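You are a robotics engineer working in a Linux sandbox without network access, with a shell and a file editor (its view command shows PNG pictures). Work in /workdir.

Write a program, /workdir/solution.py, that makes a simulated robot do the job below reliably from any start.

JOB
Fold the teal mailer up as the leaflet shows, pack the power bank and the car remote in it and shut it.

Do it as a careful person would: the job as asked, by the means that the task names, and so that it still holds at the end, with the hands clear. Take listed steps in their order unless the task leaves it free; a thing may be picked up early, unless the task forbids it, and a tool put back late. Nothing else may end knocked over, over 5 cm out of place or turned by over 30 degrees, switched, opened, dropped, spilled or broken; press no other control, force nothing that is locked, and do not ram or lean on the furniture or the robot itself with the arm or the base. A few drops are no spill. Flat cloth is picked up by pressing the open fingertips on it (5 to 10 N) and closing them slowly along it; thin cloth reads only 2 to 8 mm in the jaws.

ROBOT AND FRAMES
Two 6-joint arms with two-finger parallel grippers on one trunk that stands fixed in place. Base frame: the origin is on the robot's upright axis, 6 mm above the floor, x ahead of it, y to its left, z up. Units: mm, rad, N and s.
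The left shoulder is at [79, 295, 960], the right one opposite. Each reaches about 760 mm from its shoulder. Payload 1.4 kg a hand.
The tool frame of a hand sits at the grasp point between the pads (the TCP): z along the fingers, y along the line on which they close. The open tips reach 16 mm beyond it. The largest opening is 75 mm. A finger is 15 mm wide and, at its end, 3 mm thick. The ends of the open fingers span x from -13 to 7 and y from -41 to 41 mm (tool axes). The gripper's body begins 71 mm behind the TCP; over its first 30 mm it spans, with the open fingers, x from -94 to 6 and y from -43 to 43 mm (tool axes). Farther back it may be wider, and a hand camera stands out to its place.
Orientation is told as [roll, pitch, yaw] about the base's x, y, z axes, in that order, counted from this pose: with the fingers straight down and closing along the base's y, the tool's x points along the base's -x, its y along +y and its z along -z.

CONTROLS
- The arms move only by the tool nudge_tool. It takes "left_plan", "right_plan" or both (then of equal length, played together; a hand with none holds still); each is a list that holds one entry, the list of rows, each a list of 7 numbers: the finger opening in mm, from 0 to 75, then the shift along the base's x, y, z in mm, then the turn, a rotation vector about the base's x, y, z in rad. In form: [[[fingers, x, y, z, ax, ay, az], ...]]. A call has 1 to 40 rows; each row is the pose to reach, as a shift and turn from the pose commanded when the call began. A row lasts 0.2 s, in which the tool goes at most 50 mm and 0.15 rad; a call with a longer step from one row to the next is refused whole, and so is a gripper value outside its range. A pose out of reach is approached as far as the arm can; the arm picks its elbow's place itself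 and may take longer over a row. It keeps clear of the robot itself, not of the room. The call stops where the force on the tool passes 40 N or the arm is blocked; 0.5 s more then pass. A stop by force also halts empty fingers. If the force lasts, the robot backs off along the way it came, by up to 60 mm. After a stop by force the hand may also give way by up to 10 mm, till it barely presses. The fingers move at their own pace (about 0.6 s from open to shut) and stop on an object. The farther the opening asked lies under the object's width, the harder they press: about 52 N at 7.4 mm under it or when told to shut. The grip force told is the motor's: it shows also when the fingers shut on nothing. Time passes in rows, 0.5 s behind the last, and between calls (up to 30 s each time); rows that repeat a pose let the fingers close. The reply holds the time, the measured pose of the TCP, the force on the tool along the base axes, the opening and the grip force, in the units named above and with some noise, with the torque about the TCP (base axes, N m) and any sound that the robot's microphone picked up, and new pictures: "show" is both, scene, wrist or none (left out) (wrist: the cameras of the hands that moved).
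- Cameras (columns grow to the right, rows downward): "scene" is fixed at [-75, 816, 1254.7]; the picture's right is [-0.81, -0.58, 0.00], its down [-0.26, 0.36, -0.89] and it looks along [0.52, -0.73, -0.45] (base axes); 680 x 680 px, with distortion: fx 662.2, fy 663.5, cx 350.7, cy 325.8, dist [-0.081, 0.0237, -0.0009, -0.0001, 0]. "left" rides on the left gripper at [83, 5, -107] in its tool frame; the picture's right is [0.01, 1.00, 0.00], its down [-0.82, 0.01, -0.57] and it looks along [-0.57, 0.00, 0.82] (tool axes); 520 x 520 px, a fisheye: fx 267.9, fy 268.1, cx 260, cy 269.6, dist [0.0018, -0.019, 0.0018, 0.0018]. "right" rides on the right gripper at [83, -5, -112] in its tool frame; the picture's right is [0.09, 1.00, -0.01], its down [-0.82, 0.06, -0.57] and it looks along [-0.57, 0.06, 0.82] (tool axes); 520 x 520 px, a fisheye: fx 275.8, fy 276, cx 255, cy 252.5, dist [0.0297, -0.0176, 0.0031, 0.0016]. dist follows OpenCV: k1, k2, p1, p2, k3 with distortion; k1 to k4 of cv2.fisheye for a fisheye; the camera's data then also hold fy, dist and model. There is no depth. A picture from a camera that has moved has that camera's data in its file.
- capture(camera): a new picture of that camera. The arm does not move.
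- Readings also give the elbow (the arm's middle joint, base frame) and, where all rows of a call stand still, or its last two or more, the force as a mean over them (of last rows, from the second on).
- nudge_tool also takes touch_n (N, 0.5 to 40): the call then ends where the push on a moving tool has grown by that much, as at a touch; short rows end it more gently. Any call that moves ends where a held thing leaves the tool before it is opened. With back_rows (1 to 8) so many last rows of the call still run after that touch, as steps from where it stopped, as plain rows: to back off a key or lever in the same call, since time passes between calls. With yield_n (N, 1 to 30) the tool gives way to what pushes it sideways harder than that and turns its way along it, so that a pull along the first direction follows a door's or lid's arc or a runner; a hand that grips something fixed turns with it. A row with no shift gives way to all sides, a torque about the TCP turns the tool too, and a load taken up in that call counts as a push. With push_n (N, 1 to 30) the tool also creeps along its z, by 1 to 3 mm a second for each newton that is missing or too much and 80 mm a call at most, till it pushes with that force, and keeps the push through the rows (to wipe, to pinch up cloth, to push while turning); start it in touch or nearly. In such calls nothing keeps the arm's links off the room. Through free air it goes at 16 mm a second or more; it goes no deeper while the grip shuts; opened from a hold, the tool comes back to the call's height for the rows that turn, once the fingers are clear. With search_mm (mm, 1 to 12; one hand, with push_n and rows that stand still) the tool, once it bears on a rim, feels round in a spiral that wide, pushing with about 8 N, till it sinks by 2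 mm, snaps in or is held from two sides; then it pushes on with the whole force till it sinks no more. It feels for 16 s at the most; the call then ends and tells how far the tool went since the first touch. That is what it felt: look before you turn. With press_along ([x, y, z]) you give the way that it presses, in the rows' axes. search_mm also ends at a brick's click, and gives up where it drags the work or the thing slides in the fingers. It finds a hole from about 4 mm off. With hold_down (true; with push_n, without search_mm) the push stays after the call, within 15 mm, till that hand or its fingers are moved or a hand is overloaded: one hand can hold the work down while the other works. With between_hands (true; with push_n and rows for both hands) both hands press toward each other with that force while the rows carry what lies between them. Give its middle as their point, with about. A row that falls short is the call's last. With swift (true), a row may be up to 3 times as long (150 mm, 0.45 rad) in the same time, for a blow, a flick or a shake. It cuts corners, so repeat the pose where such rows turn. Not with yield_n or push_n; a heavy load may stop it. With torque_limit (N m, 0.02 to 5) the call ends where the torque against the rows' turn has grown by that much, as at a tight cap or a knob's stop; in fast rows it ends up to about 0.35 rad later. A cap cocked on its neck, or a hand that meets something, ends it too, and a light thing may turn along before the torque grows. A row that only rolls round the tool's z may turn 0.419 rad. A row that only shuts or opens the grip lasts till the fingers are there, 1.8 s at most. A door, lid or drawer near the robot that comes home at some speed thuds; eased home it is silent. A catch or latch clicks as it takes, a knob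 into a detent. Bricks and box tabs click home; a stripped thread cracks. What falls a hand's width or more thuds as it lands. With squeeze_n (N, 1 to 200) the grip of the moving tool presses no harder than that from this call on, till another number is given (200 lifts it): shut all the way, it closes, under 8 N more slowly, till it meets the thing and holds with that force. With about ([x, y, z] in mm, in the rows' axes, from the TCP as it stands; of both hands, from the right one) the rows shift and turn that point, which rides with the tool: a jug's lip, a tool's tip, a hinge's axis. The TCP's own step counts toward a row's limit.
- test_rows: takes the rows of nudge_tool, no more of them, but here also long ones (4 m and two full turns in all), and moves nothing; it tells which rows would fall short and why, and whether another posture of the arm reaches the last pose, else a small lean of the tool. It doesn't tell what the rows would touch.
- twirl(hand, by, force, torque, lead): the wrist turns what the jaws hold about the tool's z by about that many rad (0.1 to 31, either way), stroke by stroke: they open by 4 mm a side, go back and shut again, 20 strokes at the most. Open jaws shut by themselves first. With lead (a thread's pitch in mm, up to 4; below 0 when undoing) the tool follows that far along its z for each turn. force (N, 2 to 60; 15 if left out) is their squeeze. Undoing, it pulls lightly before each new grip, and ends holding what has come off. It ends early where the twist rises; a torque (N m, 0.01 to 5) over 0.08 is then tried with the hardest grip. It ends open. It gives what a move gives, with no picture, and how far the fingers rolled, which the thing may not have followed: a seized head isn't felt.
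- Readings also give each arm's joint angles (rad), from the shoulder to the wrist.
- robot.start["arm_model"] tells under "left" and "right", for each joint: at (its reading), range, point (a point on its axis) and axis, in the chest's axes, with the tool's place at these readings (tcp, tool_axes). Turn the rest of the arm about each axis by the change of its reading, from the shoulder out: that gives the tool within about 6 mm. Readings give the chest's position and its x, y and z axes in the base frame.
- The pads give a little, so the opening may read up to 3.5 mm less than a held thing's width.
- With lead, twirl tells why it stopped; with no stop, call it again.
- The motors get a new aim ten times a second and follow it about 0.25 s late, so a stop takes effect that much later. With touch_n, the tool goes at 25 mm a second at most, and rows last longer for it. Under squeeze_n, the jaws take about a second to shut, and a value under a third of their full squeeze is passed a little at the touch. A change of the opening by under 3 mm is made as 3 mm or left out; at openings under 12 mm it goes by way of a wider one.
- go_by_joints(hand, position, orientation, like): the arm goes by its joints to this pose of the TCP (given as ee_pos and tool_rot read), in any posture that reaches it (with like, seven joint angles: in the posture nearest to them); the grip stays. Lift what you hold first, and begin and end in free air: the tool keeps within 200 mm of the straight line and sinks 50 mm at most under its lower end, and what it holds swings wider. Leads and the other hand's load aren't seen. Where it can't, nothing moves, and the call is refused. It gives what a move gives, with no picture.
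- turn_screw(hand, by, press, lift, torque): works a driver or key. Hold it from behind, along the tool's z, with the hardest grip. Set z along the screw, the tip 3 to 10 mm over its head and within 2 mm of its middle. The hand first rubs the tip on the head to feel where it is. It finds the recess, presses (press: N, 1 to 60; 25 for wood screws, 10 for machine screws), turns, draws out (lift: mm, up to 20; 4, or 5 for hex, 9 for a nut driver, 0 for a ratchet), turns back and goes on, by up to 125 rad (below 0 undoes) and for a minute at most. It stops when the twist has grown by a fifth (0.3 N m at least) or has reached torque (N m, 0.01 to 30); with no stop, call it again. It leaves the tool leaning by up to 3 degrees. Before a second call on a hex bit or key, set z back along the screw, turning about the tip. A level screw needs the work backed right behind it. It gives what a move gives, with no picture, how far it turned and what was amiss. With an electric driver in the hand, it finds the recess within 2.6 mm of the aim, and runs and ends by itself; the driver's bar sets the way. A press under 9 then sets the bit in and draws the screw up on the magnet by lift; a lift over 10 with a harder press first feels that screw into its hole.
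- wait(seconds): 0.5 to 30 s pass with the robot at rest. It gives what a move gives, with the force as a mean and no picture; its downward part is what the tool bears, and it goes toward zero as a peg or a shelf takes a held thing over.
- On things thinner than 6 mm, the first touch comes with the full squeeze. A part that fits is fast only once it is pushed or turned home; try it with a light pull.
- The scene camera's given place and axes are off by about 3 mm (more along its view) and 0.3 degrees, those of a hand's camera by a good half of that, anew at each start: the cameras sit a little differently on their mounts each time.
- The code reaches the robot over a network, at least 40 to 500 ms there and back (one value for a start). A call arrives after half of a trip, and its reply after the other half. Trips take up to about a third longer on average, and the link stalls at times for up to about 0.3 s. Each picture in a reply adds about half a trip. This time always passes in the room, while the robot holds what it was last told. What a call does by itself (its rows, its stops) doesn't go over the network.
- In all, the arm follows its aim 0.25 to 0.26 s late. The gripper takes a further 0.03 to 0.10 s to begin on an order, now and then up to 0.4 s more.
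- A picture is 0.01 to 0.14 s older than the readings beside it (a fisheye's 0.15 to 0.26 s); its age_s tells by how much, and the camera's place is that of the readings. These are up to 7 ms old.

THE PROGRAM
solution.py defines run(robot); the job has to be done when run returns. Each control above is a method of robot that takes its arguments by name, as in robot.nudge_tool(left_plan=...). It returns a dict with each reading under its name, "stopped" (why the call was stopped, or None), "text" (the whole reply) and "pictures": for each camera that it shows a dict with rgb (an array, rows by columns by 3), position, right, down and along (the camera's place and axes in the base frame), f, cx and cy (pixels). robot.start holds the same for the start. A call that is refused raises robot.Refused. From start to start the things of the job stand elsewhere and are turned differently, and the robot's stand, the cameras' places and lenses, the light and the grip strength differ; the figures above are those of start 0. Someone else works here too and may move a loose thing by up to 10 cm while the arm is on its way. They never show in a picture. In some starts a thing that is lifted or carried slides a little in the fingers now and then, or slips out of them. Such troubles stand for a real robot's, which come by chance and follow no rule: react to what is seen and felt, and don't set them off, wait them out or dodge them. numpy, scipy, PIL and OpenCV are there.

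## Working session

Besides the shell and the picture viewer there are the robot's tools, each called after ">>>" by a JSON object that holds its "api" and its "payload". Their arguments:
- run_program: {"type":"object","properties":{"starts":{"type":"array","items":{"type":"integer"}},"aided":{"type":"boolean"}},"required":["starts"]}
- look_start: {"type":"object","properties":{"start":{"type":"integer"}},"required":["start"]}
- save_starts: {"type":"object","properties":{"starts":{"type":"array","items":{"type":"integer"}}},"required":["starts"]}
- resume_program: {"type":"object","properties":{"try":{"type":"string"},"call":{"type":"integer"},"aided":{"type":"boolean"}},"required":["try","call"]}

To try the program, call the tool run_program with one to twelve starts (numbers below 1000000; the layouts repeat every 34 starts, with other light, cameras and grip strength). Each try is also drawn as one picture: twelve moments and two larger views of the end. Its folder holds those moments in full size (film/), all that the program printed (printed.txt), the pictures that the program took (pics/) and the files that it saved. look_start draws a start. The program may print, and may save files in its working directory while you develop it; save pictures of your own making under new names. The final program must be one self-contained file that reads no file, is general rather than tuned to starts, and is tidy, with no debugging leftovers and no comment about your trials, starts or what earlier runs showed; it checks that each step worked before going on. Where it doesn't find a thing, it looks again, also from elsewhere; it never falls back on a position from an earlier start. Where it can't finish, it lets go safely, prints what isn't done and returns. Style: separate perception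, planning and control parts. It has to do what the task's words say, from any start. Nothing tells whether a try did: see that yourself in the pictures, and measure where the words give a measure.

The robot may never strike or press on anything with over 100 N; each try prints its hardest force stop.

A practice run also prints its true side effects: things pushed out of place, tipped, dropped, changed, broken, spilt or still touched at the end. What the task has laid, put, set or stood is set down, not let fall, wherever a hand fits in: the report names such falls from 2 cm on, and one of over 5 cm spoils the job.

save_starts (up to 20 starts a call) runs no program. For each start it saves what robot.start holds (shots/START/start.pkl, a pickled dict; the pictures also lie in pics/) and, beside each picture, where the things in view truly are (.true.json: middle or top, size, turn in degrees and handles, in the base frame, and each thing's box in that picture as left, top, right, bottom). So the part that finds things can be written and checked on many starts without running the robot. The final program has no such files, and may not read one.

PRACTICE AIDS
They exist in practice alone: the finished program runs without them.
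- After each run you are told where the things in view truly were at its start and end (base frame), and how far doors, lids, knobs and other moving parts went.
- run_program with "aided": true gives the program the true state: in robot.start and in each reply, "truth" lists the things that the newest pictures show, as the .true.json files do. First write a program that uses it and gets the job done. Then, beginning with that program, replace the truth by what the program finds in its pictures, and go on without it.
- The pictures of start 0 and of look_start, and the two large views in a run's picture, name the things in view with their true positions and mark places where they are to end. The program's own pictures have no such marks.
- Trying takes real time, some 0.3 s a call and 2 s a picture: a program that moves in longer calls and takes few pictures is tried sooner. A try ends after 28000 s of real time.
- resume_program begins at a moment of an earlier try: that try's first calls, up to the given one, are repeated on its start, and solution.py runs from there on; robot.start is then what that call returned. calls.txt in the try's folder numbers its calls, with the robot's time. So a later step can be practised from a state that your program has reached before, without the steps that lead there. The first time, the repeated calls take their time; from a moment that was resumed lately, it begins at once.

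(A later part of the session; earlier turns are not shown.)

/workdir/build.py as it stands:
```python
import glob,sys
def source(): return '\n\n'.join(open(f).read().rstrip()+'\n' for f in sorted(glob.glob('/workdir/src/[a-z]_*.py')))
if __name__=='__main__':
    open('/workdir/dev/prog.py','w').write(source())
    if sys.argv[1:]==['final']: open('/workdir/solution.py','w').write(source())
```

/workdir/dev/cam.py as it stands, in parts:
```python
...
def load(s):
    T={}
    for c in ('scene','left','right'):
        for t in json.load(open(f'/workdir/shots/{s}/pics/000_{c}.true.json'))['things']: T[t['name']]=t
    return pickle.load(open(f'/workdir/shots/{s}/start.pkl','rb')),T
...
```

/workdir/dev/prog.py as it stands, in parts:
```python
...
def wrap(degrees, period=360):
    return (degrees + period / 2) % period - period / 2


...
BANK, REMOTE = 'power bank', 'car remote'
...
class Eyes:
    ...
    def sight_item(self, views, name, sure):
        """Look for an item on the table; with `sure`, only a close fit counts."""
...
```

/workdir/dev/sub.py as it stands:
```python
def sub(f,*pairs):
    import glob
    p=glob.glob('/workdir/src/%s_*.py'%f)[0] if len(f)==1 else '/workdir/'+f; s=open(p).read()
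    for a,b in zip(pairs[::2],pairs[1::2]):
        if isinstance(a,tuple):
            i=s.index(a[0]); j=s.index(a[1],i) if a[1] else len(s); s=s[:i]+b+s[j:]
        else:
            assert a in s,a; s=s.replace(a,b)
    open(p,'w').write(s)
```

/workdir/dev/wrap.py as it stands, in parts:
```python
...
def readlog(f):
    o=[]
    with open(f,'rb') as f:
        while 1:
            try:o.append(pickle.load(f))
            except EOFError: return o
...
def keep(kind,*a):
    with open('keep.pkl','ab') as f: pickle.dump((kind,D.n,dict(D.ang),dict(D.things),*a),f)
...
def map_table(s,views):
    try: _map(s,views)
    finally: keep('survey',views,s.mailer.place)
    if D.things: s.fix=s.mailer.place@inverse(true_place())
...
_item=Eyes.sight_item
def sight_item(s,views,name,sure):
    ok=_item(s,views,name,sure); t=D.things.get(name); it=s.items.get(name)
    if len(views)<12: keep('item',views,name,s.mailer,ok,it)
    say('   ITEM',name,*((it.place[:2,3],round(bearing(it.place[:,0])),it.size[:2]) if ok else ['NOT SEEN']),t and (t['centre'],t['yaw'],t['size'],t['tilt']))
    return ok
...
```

```bash
cd /workdir && cat lg.sh; grep -h ITEM runs/08[0-3]_start*/log.txt | cut -c1-140 | head -90
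```

```text
# lg.sh RUN START FROM_STEP [TO_STEP]
awk -v a="== step $3 " -v b="== step ${4:-99} " 'index($0,a){p=1} index($0,b){p=0} p' runs/$(printf %03d $1)_start$2/log.txt | sed -E 's/\[ +/[/g; s/  +/ /g' | awk '{ if (match($0,/\|[^|]*\|/)) { s=substr($0,RSTART,RLENGTH); if (s==l) sub(/\|[^|]*\|/,""); l=s }; print }'
   ITEM power bank [ 546.4 -281. ] -77 [89.7 52.7] ([547.0, -272.0, 738.0], 104.0, [92.0, 54.0, 15.0], 0)
   ITEM car remote [293.6 163.4] 118 [72.7 36.4] ([282.0, 168.0, 739.0], 119.0, [73.0, 36.0, 16.0], 0)
   ITEM power bank [ 547.8 -281.9] -78 [91.  53.4] ([547.0, -272.0, 738.0], 104.0, [92.0, 54.0, 15.0], 0)
   ITEM power bank [ 547.8 -285. ] -78 [92.6 54.3] ([547.0, -272.0, 738.0], 104.0, [92.0, 54.0, 15.0], 0)
   ITEM power bank [ 547.9 -282.8] -77 [91.3 53.6] ([547.0, -272.0, 738.0], 104.0, [92.0, 54.0, 15.0], 0)
   ITEM power bank [ 481.3 -359.5] 172 [90.5 53.1] ([481.0, -350.0, 738.0], -6.0, [92.0, 54.0, 15.0], 0)
   ITEM car remote [293.7 164.6] 118 [72.5 36.2] ([282.0, 168.0, 739.0], 119.0, [73.0, 36.0, 16.0], 0)
   ITEM car remote [293.7 162.7] 118 [72.5 36.3] ([282.0, 168.0, 739.0], 119.0, [73.0, 36.0, 16.0], 0)
   ITEM car remote [293.5 161.6] 118 [71.9 36. ] ([282.0, 168.0, 739.0], 119.0, [73.0, 36.0, 16.0], 0)
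   ITEM car remote [458.4 338.7] -175 [71.9 35.9] ([443.0, 347.0, 739.0], -173.0, [73.0, 36.0, 16.0], 0)
   ITEM car remote [458.4 339.3] -174 [71.8 35.9] ([443.0, 347.0, 739.0], -173.0, [73.0, 36.0, 16.0], 0)
   ITEM car remote [477.1 278.5] -172 [70.4 35.2] ([464.0, 286.0, 739.0], -171.0, [73.0, 36.0, 16.0], 0)
   ITEM car remote [477.7 278.3] -172 [71.9 35.9] ([464.0, 286.0, 739.0], -171.0, [73.0, 36.0, 16.0], 0)
   ITEM car remote [476.7 278. ] -172 [70.8 35.4] ([464.0, 286.0, 739.0], -171.0, [73.0, 36.0, 16.0], 0)
   ITEM power bank [ 480.6 -357.9] 172 [90.3 53. ] ([481.0, -350.0, 738.0], -6.0, [92.0, 54.0, 15.0], 0)
   ITEM power bank [ 480.3 -358.7] 172 [89.8 52.7] ([481.0, -350.0, 738.0], -6.0, [92.0, 54.0, 15.0], 0)
   ITEM power bank [461.5 318.9] -143 [87.5 51.3] ([457.0, 319.0, 752.0], 37.0, [88.0, 52.0, 15.0], 0)
   ITEM car remote [ 662.8 -404.7] 133 [72.2 36.1] ([655.0, -404.0, 753.0], 133.0, [73.0, 36.0, 16.0], 0)
   ITEM power bank [461.1 319.5] -143 [87.5 51.3] ([457.0, 319.0, 752.0], 37.0, [88.0, 52.0, 15.0], 0)
   ITEM power bank [460.9 319. ] -143 [87.  51.1] ([457.0, 319.0, 752.0], 37.0, [88.0, 52.0, 15.0], 0)
   ITEM power bank [460.4 320.7] -142 [85.9 50.4] ([457.0, 319.0, 752.0], 37.0, [88.0, 52.0, 15.0], 0)
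   ITEM power bank [459.4 400.3] -166 [87.1 51.1] ([456.0, 399.0, 752.0], 14.0, [88.0, 52.0, 15.0], 0)
   ITEM car remote [ 661.5 -403.4] 134 [71.8 35.9] ([655.0, -404.0, 753.0], 133.0, [73.0, 36.0, 16.0], 0)
   ITEM power bank [ 454.2 -325.4] -155 [88.5 51.9] ([459.0, -326.0, 748.0], -155.0, [89.0, 52.0, 16.0], 0)
   ITEM car remote [828.6 710.7] 174 [76.2 38.1] ([280.0, 311.0, 748.0], 70.0, [75.0, 38.0, 16.0], 0)
   ITEM power bank [ 455.  -327.7] -153 [88.5 52. ] ([459.0, -326.0, 748.0], -155.0, [89.0, 52.0, 16.0], 0)
   ITEM power bank [528.6 119.7] -75 [94.4 55.4] ([525.0, 120.0, 740.0], 105.0, [95.0, 56.0, 16.0], 0)
   ITEM car remote [ 233.5 -406.3] -144 [72.9 36.4] ([231.0, -407.0, 740.0], -144.0, [73.0, 36.0, 15.0], 0)
   ITEM power bank [527.1 122.3] -75 [94.5 55.4] ([525.0, 120.0, 740.0], 105.0, [95.0, 56.0, 16.0], 0)
   ITEM power bank [527.  120.3] -75 [94.1 55.2] ([525.0, 120.0, 740.0], 105.0, [95.0, 56.0, 16.0], 0)
   ITEM power bank [526.5 119.7] -75 [93.4 54.8] ([525.0, 120.0, 740.0], 105.0, [95.0, 56.0, 16.0], 0)
   ITEM power bank [478.9 338.5] 5 [93.9 55.1] ([477.0, 339.0, 740.0], -175.0, [95.0, 56.0, 16.0], 0)
   ITEM car remote [ 233.4 -406.2] -145 [72.6 36.3] ([231.0, -407.0, 740.0], -144.0, [73.0, 36.0, 15.0], 0)
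   ITEM power bank [349.1 375.5] -124 [95.8 56.2] ([358.0, 375.0, 742.0], -124.0, [96.0, 56.0, 16.0], 0)
   ITEM car remote [ 538.7 -146. ] 118 [75.  37.5] ([547.0, -147.0, 742.0], -63.0, [74.0, 37.0, 17.0], 0)
   ITEM power bank [349.3 375.3] -124 [95.3 55.9] ([358.0, 375.0, 742.0], -124.0, [96.0, 56.0, 16.0], 0)
   ITEM power bank [348.7 375.4] -124 [94.7 55.6] ([358.0, 375.0, 742.0], -124.0, [96.0, 56.0, 16.0], 0)
   ITEM power bank [348.3 377.2] -124 [94.2 55.3] ([358.0, 375.0, 742.0], -124.0, [96.0, 56.0, 16.0], 0)
   ITEM power bank [439.3 400. ] -165 [95.2 55.9] ([448.0, 398.0, 742.0], -165.0, [96.0, 56.0, 16.0], 0)
   ITEM car remote [ 539.  -146.6] 117 [74.7 37.4] ([547.0, -147.0, 742.0], -63.0, [74.0, 37.0, 17.0], 0)
   ITEM car remote [ 537.5 -146.4] 117 [74.2 37.1] ([547.0, -147.0, 742.0], -63.0, [74.0, 37.0, 17.0], 0)
   ITEM car remote [ 538.5 -147.5] 117 [74.2 37.1] ([547.0, -147.0, 742.0], -63.0, [74.0, 37.0, 17.0], 0)
   ITEM car remote [ 484.4 -339.9] 174 [74.6 37.3] ([491.0, -340.0, 742.0], -6.0, [74.0, 37.0, 17.0], 0)
   ITEM car remote [ 483.9 -339.3] 174 [74.3 37.1] ([491.0, -340.0, 742.0], -6.0, [74.0, 37.0, 17.0], 0)
   ITEM car remote [ 484.5 -339.2] 174 [74.7 37.3] ([491.0, -340.0, 742.0], -6.0, [74.0, 37.0, 17.0], 0)
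   ITEM power bank [439.9 397.9] -165 [95.1 55.8] ([448.0, 398.0, 742.0], -165.0, [96.0, 56.0, 16.0], 0)
   ITEM power bank [440. 398.] -166 [94.4 55.4] ([448.0, 398.0, 742.0], -165.0, [96.0, 56.0, 16.0], 0)
   ITEM power bank [461.3 319.5] -143 [87.4 51.3] ([457.0, 319.0, 752.0], 37.0, [88.0, 52.0, 15.0], 0)
   ITEM car remote [ 663.3 -405.5] 134 [72.5 36.3] ([655.0, -404.0, 753.0], 133.0, [73.0, 36.0, 16.0], 0)
   ITEM power bank [461.2 320.5] -142 [87.4 51.3] ([457.0, 319.0, 752.0], 37.0, [88.0, 52.0, 15.0], 0)
   ITEM power bank [460.9 319.3] -143 [87.1 51.1] ([457.0, 319.0, 752.0], 37.0, [88.0, 52.0, 15.0], 0)
   ITEM power bank [460.9 320.9] -143 [86.  50.5] ([457.0, 319.0, 752.0], 37.0, [88.0, 52.0, 15.0], 0)
   ITEM power bank [458.3 400.6] -166 [87.1 51.1] ([454.0, 399.0, 752.0], 14.0, [88.0, 52.0, 15.0], 0)
   ITEM car remote [ 662.9 -403.9] 134 [72. 36.] ([655.0, -404.0, 753.0], 133.0, [73.0, 36.0, 16.0], 0)
   ITEM car remote [ 662.9 -404.9] 133 [71.6 35.8] ([655.0, -404.0, 753.0], 133.0, [73.0, 36.0, 16.0], 0)
   ITEM car remote [ 662.3 -405.9] 133 [71.  35.5] ([655.0, -404.0, 753.0], 133.0, [73.0, 36.0, 16.0], 0)
   ITEM power bank [457.8 400. ] -166 [86.8 50.9] ([454.0, 399.0, 752.0], 14.0, [88.0, 52.0, 15.0], 0)
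   ITEM power bank [458.  399.9] -166 [86.2 50.6] ([454.0, 399.0, 752.0], 14.0, [88.0, 52.0, 15.0], 0)
   ITEM power bank [ 454.4 -325.7] -155 [89.1 52.3] ([459.0, -326.0, 748.0], -155.0, [89.0, 52.0, 16.0], 0)
   ITEM car remote [274.2 310.4] -110 [75.4 37.7] ([280.0, 311.0, 748.0], 70.0, [75.0, 38.0, 16.0], 0)
   ITEM power bank [ 454.7 -327.8] -153 [88.7 52. ] ([459.0, -326.0, 748.0], -155.0, [89.0, 52.0, 16.0], 0)
   ITEM car remote [274.2 310.8] -110 [74.9 37.4] ([280.0, 311.0, 748.0], 70.0, [75.0, 38.0, 16.0], 0)
   ITEM car remote [275.6 311. ] -110 [75.5 37.7] ([280.0, 311.0, 748.0], 70.0, [75.0, 38.0, 16.0], 0)
   ITEM car remote [275.5 312.7] -110 [75.3 37.6] ([280.0, 311.0, 748.0], 70.0, [75.0, 38.0, 16.0], 0)
   ITEM power bank NOT SEEN ([459.0, -326.0, 748.0], -155.0, [89.0, 52.0, 16.0], 0)
   ITEM power bank [ 454.8 -326.3] -152 [89.6 52.6] ([459.0, -326.0, 748.0], -155.0, [89.0, 52.0, 16.0], 0)
   ITEM power bank [ 452.6 -326.8] -154 [89.4 52.5] ([459.0, -326.0, 748.0], -155.0, [89.0, 52.0, 16.0], 0)
   ITEM power bank [ 452.3 -325.4] -155 [89.3 52.4] ([459.0, -326.0, 748.0], -155.0, [89.0, 52.0, 16.0], 0)
   ITEM power bank [528.4 121.9] -75 [94.4 55.4] ([525.0, 120.0, 740.0], 105.0, [95.0, 56.0, 16.0], 0)
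   ITEM car remote [ 233.7 -405.9] -144 [72.8 36.4] ([231.0, -407.0, 740.0], -144.0, [73.0, 36.0, 15.0], 0)
   ITEM power bank [527.3 122.3] -75 [94.4 55.4] ([525.0, 120.0, 740.0], 105.0, [95.0, 56.0, 16.0], 0)
   ITEM power bank [527.4 121.1] -75 [94.2 55.3] ([525.0, 120.0, 740.0], 105.0, [95.0, 56.0, 16.0], 0)
   ITEM power bank [526.5 119.7] -75 [93.5 54.9] ([525.0, 120.0, 740.0], 105.0, [95.0, 56.0, 16.0], 0)
   ITEM power bank [479.1 340. ] 5 [94.1 55.2] ([477.0, 340.0, 740.0], -175.0, [95.0, 56.0, 16.0], 0)
   ITEM car remote [ 234.  -406.7] -145 [72.7 36.3] ([231.0, -407.0, 740.0], -144.0, [73.0, 36.0, 15.0], 0)
   ITEM car remote [ 232.9 -405.7] -144 [72.3 36.1] ([231.0, -407.0, 740.0], -144.0, [73.0, 36.0, 15.0], 0)
   ITEM car remote [ 232.6 -406.2] -145 [71.3 35.6] ([231.0, -407.0, 740.0], -144.0, [73.0, 36.0, 15.0], 0)
   ITEM car remote [ 315.5 -457.7] 147 [72.4 36.2] ([313.0, -457.0, 740.0], 148.0, [73.0, 36.0, 15.0], 0)
   ITEM car remote [ 315.9 -458. ] 147 [72.6 36.3] ([313.0, -457.0, 740.0], 148.0, [73.0, 36.0, 15.0], 0)
   ITEM car remote [ 316.1 -458.1] 147 [71.7 35.9] ([313.0, -457.0, 740.0], 148.0, [73.0, 36.0, 15.0], 0)
   ITEM car remote [ 319.9 -459.8] 124 [72.8 36.4] ([317.0, -459.0, 740.0], 124.0, [73.0, 36.0, 15.0], 0)
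   ITEM car remote [ 320.5 -460.3] 124 [72.2 36.1] ([317.0, -459.0, 740.0], 124.0, [73.0, 36.0, 15.0], 0)
   ITEM car remote [ 320.  -461.8] 123 [71.9 36. ] ([317.0, -459.0, 740.0], 124.0, [73.0, 36.0, 15.0], 0)
   ITEM power bank [478.8 340.8] 5 [94.  55.2] ([477.0, 340.0, 740.0], -175.0, [95.0, 56.0, 16.0], 0)
   ITEM power bank [478.7 340.7] 5 [93.3 54.8] ([477.0, 340.0, 740.0], -175.0, [95.0, 56.0, 16.0], 0)
   ITEM power bank [418.6 474.9] -152 [87.5 51.4] ([431.0, 468.0, 743.0], -153.0, [87.0, 51.0, 17.0], 0)
   ITEM car remote [ 589.1 -250.4] -94 [67.2 33.6] ([590.0, -259.0, 742.0], 85.0, [67.0, 33.0, 16.0], 0)
   ITEM power bank [418.  476.4] -152 [87.7 51.5] ([431.0, 468.0, 743.0], -153.0, [87.0, 51.0, 17.0], 0)
   ITEM car remote [ 588.2 -250.8] -94 [67.  33.5] ([590.0, -259.0, 742.0], 85.0, [67.0, 33.0, 16.0], 0)
   ITEM car remote [ 588.6 -253. ] -92 [70.9 35.5] ([590.0, -259.0, 742.0], 85.0, [67.0, 33.0, 16.0], 0)
```

```bash
cd /workdir && python3 - <<'E'
import sys; sys.path.insert(0,'dev')
from sub import sub
sub('e','''def sight_item(self, views, name, sure):
        """Look for an item on the table; with `sure`, only a close fit counts."""''','''def sight_item(self, views, name, least=0.55):
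        """Look for an item on the table; `least` is how well it must fit the pictures."""''',
'(0.75 if sure or among_others else 0.55)','(0.75 if among_others else least)')
sub('g',', sure=False','','for _ in range(10):\n            if name not in eyes.items','for least in np.linspace(0.76, 0.55, 10):\n            if name not in eyes.items','name, sure=True','name, least')
E
python3 build.py; cat solution.py
```

```text
import sys; sys.path.insert(0,'/workdir/dev')
from wrap import main
def run(robot): main(robot)
```

>>> {"api": "run_program", "payload": {"starts": [12,1,2,3,4,6], "aided": true}}

```text
start 12: the program ran to its end; ended at 127 s after 73 calls; force stops 0; side effects: none; picture: runs/084_start12/film.png
truly, at the start (base frame, mm): teal mailer middle [392.0, 65.0, 743.0], turned -2.0 degrees; power bank middle [265.0, -281.0, 750.0], turned 162.0 degrees; teal mailer inside top [392.0, 69.0, 745.0], turned -2.0 degrees; car remote middle [344.0, 495.0, 749.0], turned -21.0 degrees; teal mailer left front ear middle [281.0, -12.0, 743.0], turned to -0.0 degrees (shut 90.0, open 0.0); teal mailer left lid wing middle [299.0, 230.0, 743.0], turned to 0.0 degrees (shut 90.0, open 0.0); teal mailer lid middle [397.0, 226.0, 743.0], turned to -0.0 degrees (shut 90.0, open 0.0); teal mailer tuck flap middle [400.0, 302.0, 743.0], turned to -0.0 degrees (shut 90.0, open 0.0); teal mailer left outer wall middle [274.0, 68.0, 743.0], turned to -0.0 degrees (shut 90.0, open 0.0); teal mailer left back ear middle [287.0, 148.0, 743.0], turned to 0.0 degrees (shut 90.0, open 0.0); teal mailer front wall middle [389.0, -17.0, 743.0], turned to 0.0 degrees (shut 90.0, open 0.0); teal mailer left wall top middle [242.0, 70.0, 743.0],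 turned to -0.0 degrees (shut 90.0, open 0.0); teal mailer back wall middle [395.0, 146.0, 743.0], turned to -0.0 degrees (shut 90.0, open 0.0); teal mailer left inner wall middle [210.0, 71.0, 743.0], turned to -0.0 degrees (shut 90.0, open 0.0); teal mailer right lid wing middle [495.0, 223.0, 743.0], turned to 0.0 degrees (shut 90.0, open 0.0); teal mailer right back ear middle [502.0, 141.0, 743.0], turned to 0.0 degrees (shut 90.0, open 0.0)
truly, at the end (base frame, mm): teal mailer middle [392.0, 65.0, 743.0], turned -2.0 degrees; power bank middle [265.0, -281.0, 750.0], turned 162.0 degrees; teal mailer inside top [392.0, 69.0, 745.0], turned -2.0 degrees; car remote middle [344.0, 495.0, 749.0], turned -21.0 degrees; teal mailer tuck flap middle [400.0, 302.0, 743.0], turned to -0.0 degrees (shut 90.0, open 0.0); teal mailer left lid wing middle [299.0, 230.0, 743.0], turned to 0.0 degrees (shut 90.0, open 0.0); teal mailer lid middle [397.0, 226.0, 743.0], turned to -0.0 degrees (shut 90.0, open 0.0); teal mailer left back ear middle [287.0, 148.0, 743.0], turned to 0.0 degrees (shut 90.0, open 0.0); teal mailer right lid wing middle [495.0, 223.0, 743.0], turned to 0.0 degrees (shut 90.0, open 0.0); teal mailer back wall middle [395.0, 146.0, 743.0], turned to -0.0 degrees (shut 90.0, open 0.0); teal mailer left front ear middle [281.0, -12.0, 743.0], turned to -0.0 degrees (shut 90.0, open 0.0); teal mailer front wall middle [389.0, -17.0, 743.0], turned to 0.0 degrees (shut 90.0, open 0.0); teal mailer right back ear middle [502.0, 141.0, 743.0], turned to 0.0 degrees (shut 90.0, open 0.0); teal mailer left outer wall middle [274.0, 68.0, 743.0], turned to -0.0 degrees (shut 90.0, open 0.0); teal mailer left wall top middle [242.0, 70.0, 743.0], turned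 to -0.0 degrees (shut 90.0, open 0.0); teal mailer left inner wall middle [210.0, 71.0, 743.0], turned to -0.0 degrees (shut 90.0, open 0.0)
truly, parts that move: teal mailer left front ear turns from 90 (shut) to 0 (open) degrees: -0 at the start, -0 to -0 on the way, -0 at the end; teal mailer left lid wing turns from 90 (shut) to 0 (open) degrees: 0 at the start, 0 to 0 on the way, 0 at the end; teal mailer lid turns from 90 (shut) to 0 (open) degrees: -0 at the start, -0 to -0 on the way, -0 at the end; teal mailer tuck flap turns from 90 (shut) to 0 (open) degrees: -0 at the start, -0 to -0 on the way, -0 at the end; teal mailer left outer wall turns from 90 (shut) to 0 (open) degrees: -0 at the start, -0 to -0 on the way, -0 at the end; teal mailer left back ear turns from 90 (shut) to 0 (open) degrees: 0 at the start, 0 to 0 on the way, 0 at the end; teal mailer front wall turns from 90 (shut) to 0 (open) degrees: 0 at the start, 0 to 0 on the way, 0 at the end; teal mailer left wall top turns from 90 (shut) to 0 (open) degrees: -0 at the start, -0 to -0 on the way, -0 at the end

start 1: the program ran to its end; ended at 139 s after 89 calls; force stops 0; side effects: none; picture: runs/084_start1/film.png
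truly, at the start (base frame, mm): teal mailer middle [518.0, -56.0, 743.0], turned 158.0 degrees; power bank middle [342.0, -346.0, 750.0], turned -149.0 degrees; teal mailer inside top [517.0, -60.0, 745.0], turned 158.0 degrees; car remote middle [591.0, 182.0, 750.0], turned -10.0 degrees; teal mailer right lid wing middle [367.0, -171.0, 743.0], turned to 0.0 degrees (shut 90.0, open 0.0); teal mailer right back ear middle [388.0, -91.0, 743.0], turned to 0.0 degrees (shut 90.0, open 0.0); teal mailer lid middle [459.0, -207.0, 743.0], turned to -0.0 degrees (shut 90.0, open 0.0); teal mailer tuck flap middle [431.0, -277.0, 743.0], turned to -0.0 degrees (shut 90.0, open 0.0); teal mailer back wall middle [488.0, -132.0, 743.0], turned to -0.0 degrees (shut 90.0, open 0.0); teal mailer right outer wall middle [409.0, -13.0, 743.0], turned to -0.0 degrees (shut 90.0, open 0.0); teal mailer right wall top middle [379.0, -1.0, 743.0], turned to 0.0 degrees (shut 90.0, open 0.0); teal mailer right inner wall middle [349.0, 10.0, 743.0], turned to 0.0 degrees (shut 90.0, open 0.0); teal mailer left lid wing middle [550.0, -243.0, 743.0], turned to 0.0 degrees (shut 90.0, open 0.0); teal mailer left back ear middle [589.0, -171.0, 743.0], turned to 0.0 degrees (shut 90.0, open 0.0); teal mailer right front ear middle [447.0, 58.0, 743.0], turned to -0.0 degrees (shut 90.0, open 0.0); teal mailer front wall middle [548.0, 19.0, 743.0], turned to 0.0 degrees (shut 90.0, open 0.0)
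truly, at the end (base frame, mm): teal mailer middle [518.0, -56.0, 743.0], turned 158.0 degrees; power bank middle [342.0, -346.0, 750.0], turned -149.0 degrees; teal mailer inside top [517.0, -60.0, 745.0], turned 158.0 degrees; car remote middle [591.0, 182.0, 750.0], turned -10.0 degrees; teal mailer tuck flap middle [431.0, -277.0, 743.0], turned to -0.0 degrees (shut 90.0, open 0.0); teal mailer right lid wing middle [367.0, -171.0, 743.0], turned to 0.0 degrees (shut 90.0, open 0.0); teal mailer lid middle [459.0, -207.0, 743.0], turned to -0.0 degrees (shut 90.0, open 0.0); teal mailer left lid wing middle [550.0, -243.0, 743.0], turned to 0.0 degrees (shut 90.0, open 0.0); teal mailer right back ear middle [388.0, -91.0, 743.0], turned to 0.0 degrees (shut 90.0, open 0.0); teal mailer back wall middle [488.0, -132.0, 743.0], turned to -0.0 degrees (shut 90.0, open 0.0); teal mailer left back ear middle [589.0, -171.0, 743.0], turned to 0.0 degrees (shut 90.0, open 0.0); teal mailer right outer wall middle [409.0, -13.0, 743.0], turned to -0.0 degrees (shut 90.0, open 0.0); teal mailer right wall top middle [379.0, -1.0, 743.0], turned to 0.0 degrees (shut 90.0, open 0.0); teal mailer right inner wall middle [349.0, 10.0, 743.0], turned to 0.0 degrees (shut 90.0, open 0.0); teal mailer right front ear middle [447.0, 58.0, 743.0], turned to -0.0 degrees (shut 90.0, open 0.0); teal mailer left outer wall middle [627.0, -100.0, 743.0], turned to -0.0 degrees (shut 90.0, open 0.0)
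truly, parts that move: teal mailer right lid wing turns from 90 (shut) to 0 (open) degrees: 0 at the start, 0 to 0 on the way, 0 at the end; teal mailer right back ear turns from 90 (shut) to 0 (open) degrees: 0 at the start, 0 to 0 on the way, 0 at the end; teal mailer lid turns from 90 (shut) to 0 (open) degrees: -0 at the start, -0 to -0 on the way, -0 at the end; teal mailer tuck flap turns from 90 (shut) to 0 (open) degrees: -0 at the start, -0 to -0 on the way, -0 at the end; teal mailer back wall turns from 90 (shut) to 0 (open) degrees: -0 at the start, -0 to -0 on the way, -0 at the end; teal mailer right outer wall turns from 90 (shut) to 0 (open) degrees: -0 at the start, -0 to -0 on the way, -0 at the end; teal mailer right wall top turns from 90 (shut) to 0 (open) degrees: 0 at the start, 0 to 0 on the way, 0 at the end; teal mailer right inner wall turns from 90 (shut) to 0 (open) degrees: 0 at the start, 0 to 0 on the way, 0 at the end

start 2: the program ran to its end; ended at 133 s after 85 calls; force stops 0; side effects: none; picture: runs/084_start2/film.png
truly, at the start (base frame, mm): teal mailer middle [487.0, 46.0, 742.0], turned 160.0 degrees; power bank middle [560.0, 312.0, 749.0], turned -114.0 degrees; teal mailer inside top [485.0, 43.0, 744.0], turned 160.0 degrees; car remote middle [600.0, -445.0, 749.0], turned 50.0 degrees; teal mailer right inner wall middle [316.0, 108.0, 742.0], turned to -0.0 degrees (shut 90.0, open 0.0); teal mailer right wall top middle [346.0, 97.0, 742.0], turned to -0.0 degrees (shut 90.0, open 0.0); teal mailer right outer wall middle [376.0, 86.0, 742.0], turned to -0.0 degrees (shut 90.0, open 0.0); teal mailer right front ear middle [412.0, 158.0, 742.0], turned to -0.0 degrees (shut 90.0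, open 0.0); teal mailer right back ear middle [358.0, 8.0, 742.0], turned to 0.0 degrees (shut 90.0, open 0.0); teal mailer right lid wing middle [339.0, -73.0, 742.0], turned to 0.0 degrees (shut 90.0, open 0.0); teal mailer front wall middle [514.0, 123.0, 742.0], turned to 0.0 degrees (shut 90.0, open 0.0); teal mailer back wall middle [459.0, -31.0, 742.0], turned to -0.0 degrees (shut 90.0, open 0.0); teal mailer lid middle [432.0, -106.0, 742.0], turned to -0.0 degrees (shut 90.0, open 0.0); teal mailer left front ear middle [615.0, 85.0, 742.0], turned to -0.0 degrees (shut 90.0, open 0.0); teal mailer left outer wall middle [597.0, 6.0, 742.0], turned to -0.0 degrees (shut 90.0, open 0.0); teal mailer left back ear middle [561.0, -66.0, 742.0], turned to 0.0 degrees (shut 90.0, open 0.0)
truly, at the end (base frame, mm): teal mailer middle [487.0, 46.0, 742.0], turned 160.0 degrees; power bank middle [560.0, 312.0, 749.0], turned -114.0 degrees; teal mailer inside top [485.0, 43.0, 744.0], turned 160.0 degrees; car remote middle [600.0, -445.0, 749.0], turned 50.0 degrees; teal mailer front wall middle [514.0, 123.0, 742.0], turned to 0.0 degrees (shut 90.0, open 0.0); teal mailer right front ear middle [412.0, 158.0, 742.0], turned to -0.0 degrees (shut 90.0, open 0.0); teal mailer left front ear middle [615.0, 85.0, 742.0], turned to -0.0 degrees (shut 90.0, open 0.0); teal mailer tuck flap middle [406.0, -177.0, 742.0], turned to -0.0 degrees (shut 90.0, open 0.0); teal mailer right outer wall middle [376.0, 86.0, 742.0], turned to -0.0 degrees (shut 90.0, open 0.0); teal mailer right wall top middle [346.0, 97.0, 742.0], turned to -0.0 degrees (shut 90.0, open 0.0); teal mailer right inner wall middle [316.0, 108.0, 742.0], turned to -0.0 degrees (shut 90.0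, open 0.0); teal mailer left outer wall middle [597.0, 6.0, 742.0], turned to -0.0 degrees (shut 90.0, open 0.0); teal mailer lid middle [432.0, -106.0, 742.0], turned to -0.0 degrees (shut 90.0, open 0.0); teal mailer right lid wing middle [339.0, -73.0, 742.0], turned to 0.0 degrees (shut 90.0, open 0.0); teal mailer left wall top middle [627.0, -4.0, 742.0], turned to 0.0 degrees (shut 90.0, open 0.0); teal mailer left lid wing middle [524.0, -139.0, 742.0], turned to 0.0 degrees (shut 90.0, open 0.0)
truly, parts that move: teal mailer right inner wall turns from 90 (shut) to 0 (open) degrees: -0 at the start, -0 to -0 on the way, -0 at the end; teal mailer right wall top turns from 90 (shut) to 0 (open) degrees: -0 at the start, -0 to -0 on the way, -0 at the end; teal mailer right outer wall turns from 90 (shut) to 0 (open) degrees: -0 at the start, -0 to -0 on the way, -0 at the end; teal mailer right front ear turns from 90 (shut) to 0 (open) degrees: -0 at the start, -0 to -0 on the way, -0 at the end; teal mailer right back ear turns from 90 (shut) to 0 (open) degrees: 0 at the start, 0 to 0 on the way, 0 at the end; teal mailer right lid wing turns from 90 (shut) to 0 (open) degrees: 0 at the start, 0 to 0 on the way, 0 at the end; teal mailer front wall turns from 90 (shut) to 0 (open) degrees: 0 at the start, 0 to 0 on the way, 0 at the end; teal mailer back wall turns from 90 (shut) to 0 (open) degrees: -0 at the start, -0 to -0 on the way, -0 at the end

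start 3: the program ran to its end; ended at 135 s after 81 calls; force stops 0; side effects: none; picture: runs/084_start3/film.png
truly, at the start (base frame, mm): teal mailer middle [375.0, -70.0, 751.0], turned -84.0 degrees; power bank middle [441.0, -447.0, 757.0], turned -145.0 degrees; teal mailer inside top [379.0, -69.0, 752.0], turned -84.0 degrees; car remote middle [339.0, 217.0, 757.0], turned -136.0 degrees; teal mailer left front ear middle [284.0, 29.0, 751.0], turned to -0.0 degrees (shut 90.0, open 0.0); teal mailer left wall top middle [358.0, 79.0, 751.0], turned to 0.0 degrees (shut 90.0, open 0.0); teal mailer left inner wall middle [355.0, 111.0, 751.0], turned to 0.0 degrees (shut 90.0, open 0.0); teal mailer left outer wall middle [362.0, 47.0, 751.0], turned to -0.0 degrees (shut 90.0, open 0.0); teal mailer right front ear middle [307.0, -186.0, 751.0], turned to -0.0 degrees (shut 90.0, open 0.0); teal mailer right wall top middle [392.0, -219.0, 751.0], turned to 0.0 degrees (shut 90.0, open 0.0); teal mailer right outer wall middle [388.0, -187.0, 751.0], turned to -0.0 degrees (shut 90.0, open 0.0); teal mailer right inner wall middle [395.0, -250.0, 751.0], turned to 0.0 degrees (shut 90.0, open 0.0); teal mailer front wall middle [294.0, -79.0, 751.0], turned to 0.0 degrees (shut 90.0, open 0.0); teal mailer left back ear middle [443.0, 46.0, 751.0], turned to 0.0 degrees (shut 90.0, open 0.0); teal mailer right back ear middle [467.0, -168.0, 751.0], turned to 0.0 degrees (shut 90.0, open 0.0); teal mailer back wall middle [456.0, -61.0, 751.0], turned to -0.0 degrees (shut 90.0, open 0.0)
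truly, at the end (base frame, mm): teal mailer middle [375.0, -70.0, 751.0], turned -84.0 degrees; power bank middle [441.0, -447.0, 757.0], turned -145.0 degrees; teal mailer inside top [379.0, -69.0, 752.0], turned -84.0 degrees; car remote middle [339.0, 217.0, 757.0], turned -136.0 degrees; teal mailer right inner wall middle [395.0, -250.0, 751.0], turned to 0.0 degrees (shut 90.0, open 0.0); teal mailer right wall top middle [392.0, -219.0, 751.0], turned to 0.0 degrees (shut 90.0, open 0.0); teal mailer right outer wall middle [388.0, -187.0, 751.0], turned to -0.0 degrees (shut 90.0, open 0.0); teal mailer right back ear middle [467.0, -168.0, 751.0], turned to 0.0 degrees (shut 90.0, open 0.0); teal mailer left inner wall middle [355.0, 111.0, 751.0], turned to 0.0 degrees (shut 90.0, open 0.0); teal mailer right front ear middle [307.0, -186.0, 751.0], turned to -0.0 degrees (shut 90.0, open 0.0); teal mailer left wall top middle [358.0, 79.0, 751.0], turned to 0.0 degrees (shut 90.0, open 0.0); teal mailer right lid wing middle [547.0, -149.0, 751.0], turned to 0.0 degrees (shut 90.0, open 0.0); teal mailer left outer wall middle [362.0, 47.0, 751.0], turned to -0.0 degrees (shut 90.0, open 0.0); teal mailer left front ear middle [284.0, 29.0, 751.0], turned to -0.0 degrees (shut 90.0, open 0.0); teal mailer left back ear middle [443.0, 46.0, 751.0], turned to 0.0 degrees (shut 90.0, open 0.0); teal mailer back wall middle [456.0, -61.0, 751.0], turned to -0.0 degrees (shut 90.0, open 0.0)
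truly, parts that move: teal mailer left front ear turns from 90 (shut) to 0 (open) degrees: -0 at the start, -0 to -0 on the way, -0 at the end; teal mailer left wall top turns from 90 (shut) to 0 (open) degrees: 0 at the start, 0 to 0 on the way, 0 at the end; teal mailer left inner wall turns from 90 (shut) to 0 (open) degrees: 0 at the start, 0 to 0 on the way, 0 at the end; teal mailer left outer wall turns from 90 (shut) to 0 (open) degrees: -0 at the start, -0 to -0 on the way, -0 at the end; teal mailer right front ear turns from 90 (shut) to 0 (open) degrees: -0 at the start, -0 to -0 on the way, -0 at the end; teal mailer right wall top turns from 90 (shut) to 0 (open) degrees: 0 at the start, 0 to 0 on the way, 0 at the end; teal mailer right outer wall turns from 90 (shut) to 0 (open) degrees: -0 at the start, -0 to -0 on the way, -0 at the end; teal mailer right inner wall turns from 90 (shut) to 0 (open) degrees: 0 at the start, 0 to 0 on the way, 0 at the end

start 4: the program ran to its end; ended at 128 s after 81 calls; force stops 0; side effects: none; picture: runs/084_start4/film.png
truly, at the start (base frame, mm): teal mailer middle [397.0, -94.0, 741.0], turned -35.0 degrees; power bank middle [497.0, -446.0, 747.0], turned -175.0 degrees; teal mailer inside top [399.0, -91.0, 742.0], turned -35.0 degrees; car remote middle [377.0, 178.0, 747.0], turned -160.0 degrees; teal mailer left lid wing middle [408.0, 95.0, 741.0], turned to 0.0 degrees (shut 90.0, open 0.0); teal mailer right front ear middle [440.0, -221.0, 741.0], turned to -0.0 degrees (shut 90.0, open 0.0); teal mailer front wall middle [350.0, -160.0, 741.0], turned to 0.0 degrees (shut 90.0, open 0.0)
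truly, at the end (base frame, mm): teal mailer middle [397.0, -94.0, 741.0], turned -35.0 degrees; power bank middle [497.0, -446.0, 747.0], turned -175.0 degrees; teal mailer inside top [399.0, -91.0, 742.0], turned -35.0 degrees; car remote middle [377.0, 178.0, 747.0], turned -160.0 degrees; teal mailer right front ear middle [440.0, -221.0, 741.0], turned to -0.0 degrees (shut 90.0, open 0.0); teal mailer right inner wall middle [546.0, -197.0, 741.0], turned to 0.0 degrees (shut 90.0, open 0.0); teal mailer right wall top middle [520.0, -179.0, 741.0], turned to 0.0 degrees (shut 90.0, open 0.0); teal mailer right outer wall middle [493.0, -161.0, 741.0], turned to -0.0 degrees (shut 90.0, open 0.0); teal mailer left lid wing middle [408.0, 95.0, 741.0], turned to 0.0 degrees (shut 90.0, open 0.0); string carton middle [748.0, -637.0, 779.0], turned -151.0 degrees; teal mailer front wall middle [350.0, -160.0, 741.0], turned to 0.0 degrees (shut 90.0, open 0.0); leaflet middle [758.0, -184.0, 872.0], turned -84.0 degrees; teal mailer right back ear middle [531.0, -89.0, 741.0], turned to 0.0 degrees (shut 90.0, open 0.0); teal mailer left back ear middle [354.0, 34.0, 741.0], turned to 0.0 degrees (shut 90.0, open 0.0); teal mailer tuck flap middle [532.0, 101.0, 741.0], turned to -0.0 degrees (shut 90.0, open 0.0); teal mailer left inner wall middle [247.0, 10.0, 741.0], turned to 0.0 degrees (shut 90.0, open 0.0)
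truly, parts that move: teal mailer left lid wing turns from 90 (shut) to 0 (open) degrees: 0 at the start, 0 to 0 on the way, 0 at the end; teal mailer right front ear turns from 90 (shut) to 0 (open) degrees: -0 at the start, -0 to -0 on the way, -0 at the end; teal mailer front wall turns from 90 (shut) to 0 (open) degrees: 0 at the start, 0 to 0 on the way, 0 at the end; teal mailer left front ear turns from 90 (shut) to 0 (open) degrees: -0 at the start, -0 to -0 on the way, -0 at the end; teal mailer right outer wall turns from 90 (shut) to 0 (open) degrees: -0 at the start, -0 to -0 on the way, -0 at the end; teal mailer right wall top turns from 90 (shut) to 0 (open) degrees: 0 at the start, 0 to 0 on the way, 0 at the end; teal mailer right inner wall turns from 90 (shut) to 0 (open) degrees: 0 at the start, 0 to 0 on the way, 0 at the end; teal mailer left outer wall turns from 90 (shut) to 0 (open) degrees: -0 at the start, -0 to -0 on the way, -0 at the end

start 6: the program ran to its end; ended at 139 s after 81 calls; force stops 0; side effects: none; picture: runs/084_start6/film.png
truly, at the start (base frame, mm): teal mailer middle [436.0, 122.0, 741.0], turned -62.0 degrees; power bank middle [446.0, -158.0, 748.0], turned 70.0 degrees; teal mailer inside top [440.0, 124.0, 742.0], turned -62.0 degrees; car remote middle [319.0, 436.0, 747.0], turned 101.0 degrees; teal mailer left inner wall middle [350.0, 282.0, 741.0], turned to 0.0 degrees (shut 90.0, open 0.0); teal mailer left wall top middle [365.0, 254.0, 741.0], turned to 0.0 degrees (shut 90.0, open 0.0); teal mailer left outer wall middle [380.0, 226.0, 741.0], turned to -0.0 degrees (shut 90.0, open 0.0); teal mailer left front ear middle [314.0, 179.0, 741.0], turned to -0.0 degrees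 (shut 90.0, open 0.0); teal mailer front wall middle [365.0, 84.0, 741.0], turned to 0.0 degrees (shut 90.0, open 0.0); teal mailer right front ear middle [417.0, -11.0, 741.0], turned to -0.0 degrees (shut 90.0, open 0.0); teal mailer left back ear middle [455.0, 255.0, 741.0], turned to 0.0 degrees (shut 90.0, open 0.0); teal mailer right outer wall middle [492.0, 19.0, 741.0], turned to -0.0 degrees (shut 90.0, open 0.0); teal mailer left lid wing middle [532.0, 285.0, 741.0], turned to 0.0 degrees (shut 90.0, open 0.0); teal mailer back wall middle [508.0, 161.0, 741.0], turned to -0.0 degrees (shut 90.0, open 0.0); teal mailer right wall top middle [507.0, -10.0, 741.0], turned to 0.0 degrees (shut 90.0, open 0.0); teal mailer right inner wall middle [522.0, -38.0, 741.0], turned to 0.0 degrees (shut 90.0, open 0.0)
truly, at the end (base frame, mm): teal mailer middle [436.0, 122.0, 741.0], turned -62.0 degrees; power bank middle [446.0, -158.0, 748.0], turned 70.0 degrees; teal mailer inside top [440.0, 124.0, 742.0], turned -62.0 degrees; car remote middle [319.0, 436.0, 747.0], turned 101.0 degrees; teal mailer left inner wall middle [350.0, 282.0, 741.0], turned to 0.0 degrees (shut 90.0, open 0.0); teal mailer left wall top middle [365.0, 254.0, 741.0], turned to 0.0 degrees (shut 90.0, open 0.0); teal mailer right front ear middle [417.0, -11.0, 741.0], turned to -0.0 degrees (shut 90.0, open 0.0); teal mailer right inner wall middle [522.0, -38.0, 741.0], turned to 0.0 degrees (shut 90.0, open 0.0); teal mailer right wall top middle [507.0, -10.0, 741.0], turned to 0.0 degrees (shut 90.0, open 0.0); teal mailer left outer wall middle [380.0, 226.0, 741.0], turned to -0.0 degrees (shut 90.0, open 0.0); teal mailer right outer wall middle [492.0, 19.0, 741.0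], turned to -0.0 degrees (shut 90.0, open 0.0); teal mailer left back ear middle [455.0, 255.0, 741.0], turned to 0.0 degrees (shut 90.0, open 0.0); teal mailer left front ear middle [314.0, 179.0, 741.0], turned to -0.0 degrees (shut 90.0, open 0.0); teal mailer left lid wing middle [532.0, 285.0, 741.0], turned to 0.0 degrees (shut 90.0, open 0.0); teal mailer front wall middle [365.0, 84.0, 741.0], turned to 0.0 degrees (shut 90.0, open 0.0); teal mailer right back ear middle [558.0, 65.0, 741.0], turned to 0.0 degrees (shut 90.0, open 0.0)
truly, parts that move: teal mailer left inner wall turns from 90 (shut) to 0 (open) degrees: 0 at the start, 0 to 0 on the way, 0 at the end; teal mailer left wall top turns from 90 (shut) to 0 (open) degrees: 0 at the start, 0 to 0 on the way, 0 at the end; teal mailer left outer wall turns from 90 (shut) to 0 (open) degrees: -0 at the start, -0 to -0 on the way, -0 at the end; teal mailer left front ear turns from 90 (shut) to 0 (open) degrees: -0 at the start, -0 to -0 on the way, -0 at the end; teal mailer front wall turns from 90 (shut) to 0 (open) degrees: 0 at the start, 0 to 0 on the way, 0 at the end; teal mailer right front ear turns from 90 (shut) to 0 (open) degrees: -0 at the start, -0 to -0 on the way, -0 at the end; teal mailer left back ear turns from 90 (shut) to 0 (open) degrees: 0 at the start, 0 to 0 on the way, 0 at the end; teal mailer right outer wall turns from 90 (shut) to 0 (open) degrees: -0 at the start, -0 to -0 on the way, -0 at the end
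```

```bash
cd /workdir && tail -12 runs/084_start1/log.txt | cut -c1-200; grep -n "sure" src/*.py
```

```text
                           ~~~~~~~~~~~^^^^^^
  File "/workdir/dev/prog.py", line 1886, in persist
    return step()
  File "/workdir/dev/prog.py", line 1530, in clear_space
    self.look_again_for(name)
    ~~~~~~~~~~~~~~~~~~~^^^^^^
  File "/workdir/dev/prog.py", line 1449, in look_again_for
    if not self.eyes.sight_item(self.look_from({hand: [item_watch_way(self.rig, hand, items[name])]}), name):
           ~~~~~~~~~~~~~~~~~~~~^^^^^^^^^^^^^^^^^^^^^^^^^^^^^^^^^^^^^^^^^^^^^^^^^^^^^^^^^^^^^^^^^^^^^^^^^^^^^
TypeError: sight_item() missing 1 required positional argument: 'sure'

cpu 11 {'rw': 0, 'rbe': 0, 'lid': 0, 'tuck': 0, 'back': 0, 'ro': 0, 'rt': 0, 'ri': 0, 'lw': 0, 'lbe': 0, 'rfe': 0, 'front': 0, 'lfe': 0, 'lo': 0, 'lt': 0, 'li': 0}
src/c_control.py:197:        """Take the pressure off the hands where they stand, and lift them."""
src/d_perception.py:212:    """Fit an item's place and size to the pictures; gives it with a measure of the fit, which is 1 at best."""
src/e_eyes.py:89:            self.sight_item(views, name, sure=False)
```

```bash
cd /workdir && cat build.py; grep -n "def sight_item" -A3 dev/prog.py src/*.py; ls -la src dev/prog.py
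```

```text
import glob,sys
def source(): return '\n\n'.join(open(f).read().rstrip()+'\n' for f in sorted(glob.glob('/workdir/src/[a-z]_*.py')))
if __name__=='__main__':
    open('/workdir/dev/prog.py','w').write(source())
    if sys.argv[1:]==['final']: open('/workdir/solution.py','w').write(source())
dev/prog.py:929:    def sight_item(self, views, name, least=0.55):
dev/prog.py-930-        """Look for an item on the table; `least` is how well it must fit the pictures."""
dev/prog.py-931-        views = [view.without(self.mailer) for view in views]
dev/prog.py-932-        expected = [self.items[name].place] if name in self.items else []
--
src/e_eyes.py:71:    def sight_item(self, views, name, least=0.55):
src/e_eyes.py-72-        """Look for an item on the table; `least` is how well it must fit the pictures."""
src/e_eyes.py-73-        views = [view.without(self.mailer) for view in views]
src/e_eyes.py-74-        expected = [self.items[name].place] if name in self.items else []
-rw-r--r-- 1 agent agent 95901 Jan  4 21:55 dev/prog.py

src:
total 116
drwxr-xr-x 2 agent agent  4096 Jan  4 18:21 .
drwxr-xr-x 8 agent agent  4096 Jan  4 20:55 ..
-rw-r--r-- 1 agent agent  3281 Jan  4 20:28 a_geometry.py
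-rw-r--r-- 1 agent agent  7101 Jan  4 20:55 b_shapes.py
-rw-r--r-- 1 agent agent 10112 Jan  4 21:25 c_control.py
-rw-r--r-- 1 agent agent 21588 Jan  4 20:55 d_perception.py
-rw-r--r-- 1 agent agent  4950 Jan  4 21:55 e_eyes.py
-rw-r--r-- 1 agent agent 19910 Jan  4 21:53 f_planning.py
-rw-r--r-- 1 agent agent 28947 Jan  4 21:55 g_job.py
```

```bash
cd /workdir && python3 - <<'E'
import sys; sys.path.insert(0,'dev')
from sub import sub
sub('e',', sure=False','')
sub('dev/wrap.py','def sight_item(s,views,name,sure):\n    ok=_item(s,views,name,sure)','def sight_item(s,views,name,*a):\n    ok=_item(s,views,name,*a)')
E
python3 build.py; python3 - <<'E'
import sys; sys.path.insert(0,'/workdir/dev')
from wrap import *
import os; os.chdir('/tmp')
f=glob.glob('/workdir/runs/084_start1/state_1_*')[0]
job=pickle.load(open(f,'rb'))[0]
L=[e for e in readlog('/workdir/runs/084_start1/keep.pkl') if e[0]=='survey'][0]
job.eyes.map_table(L[4]); job.eyes.sight_item(L[4],BANK,0.7)
E
```

```text
   ITEM power bank [ 356.8 -341.2] -147 [88.8 52.1] None
   ITEM car remote [595.6 189.9] 172 [73.5 36.7] None
   ITEM power bank [ 356.7 -341.2] -148 [88.8 52.1] None
```

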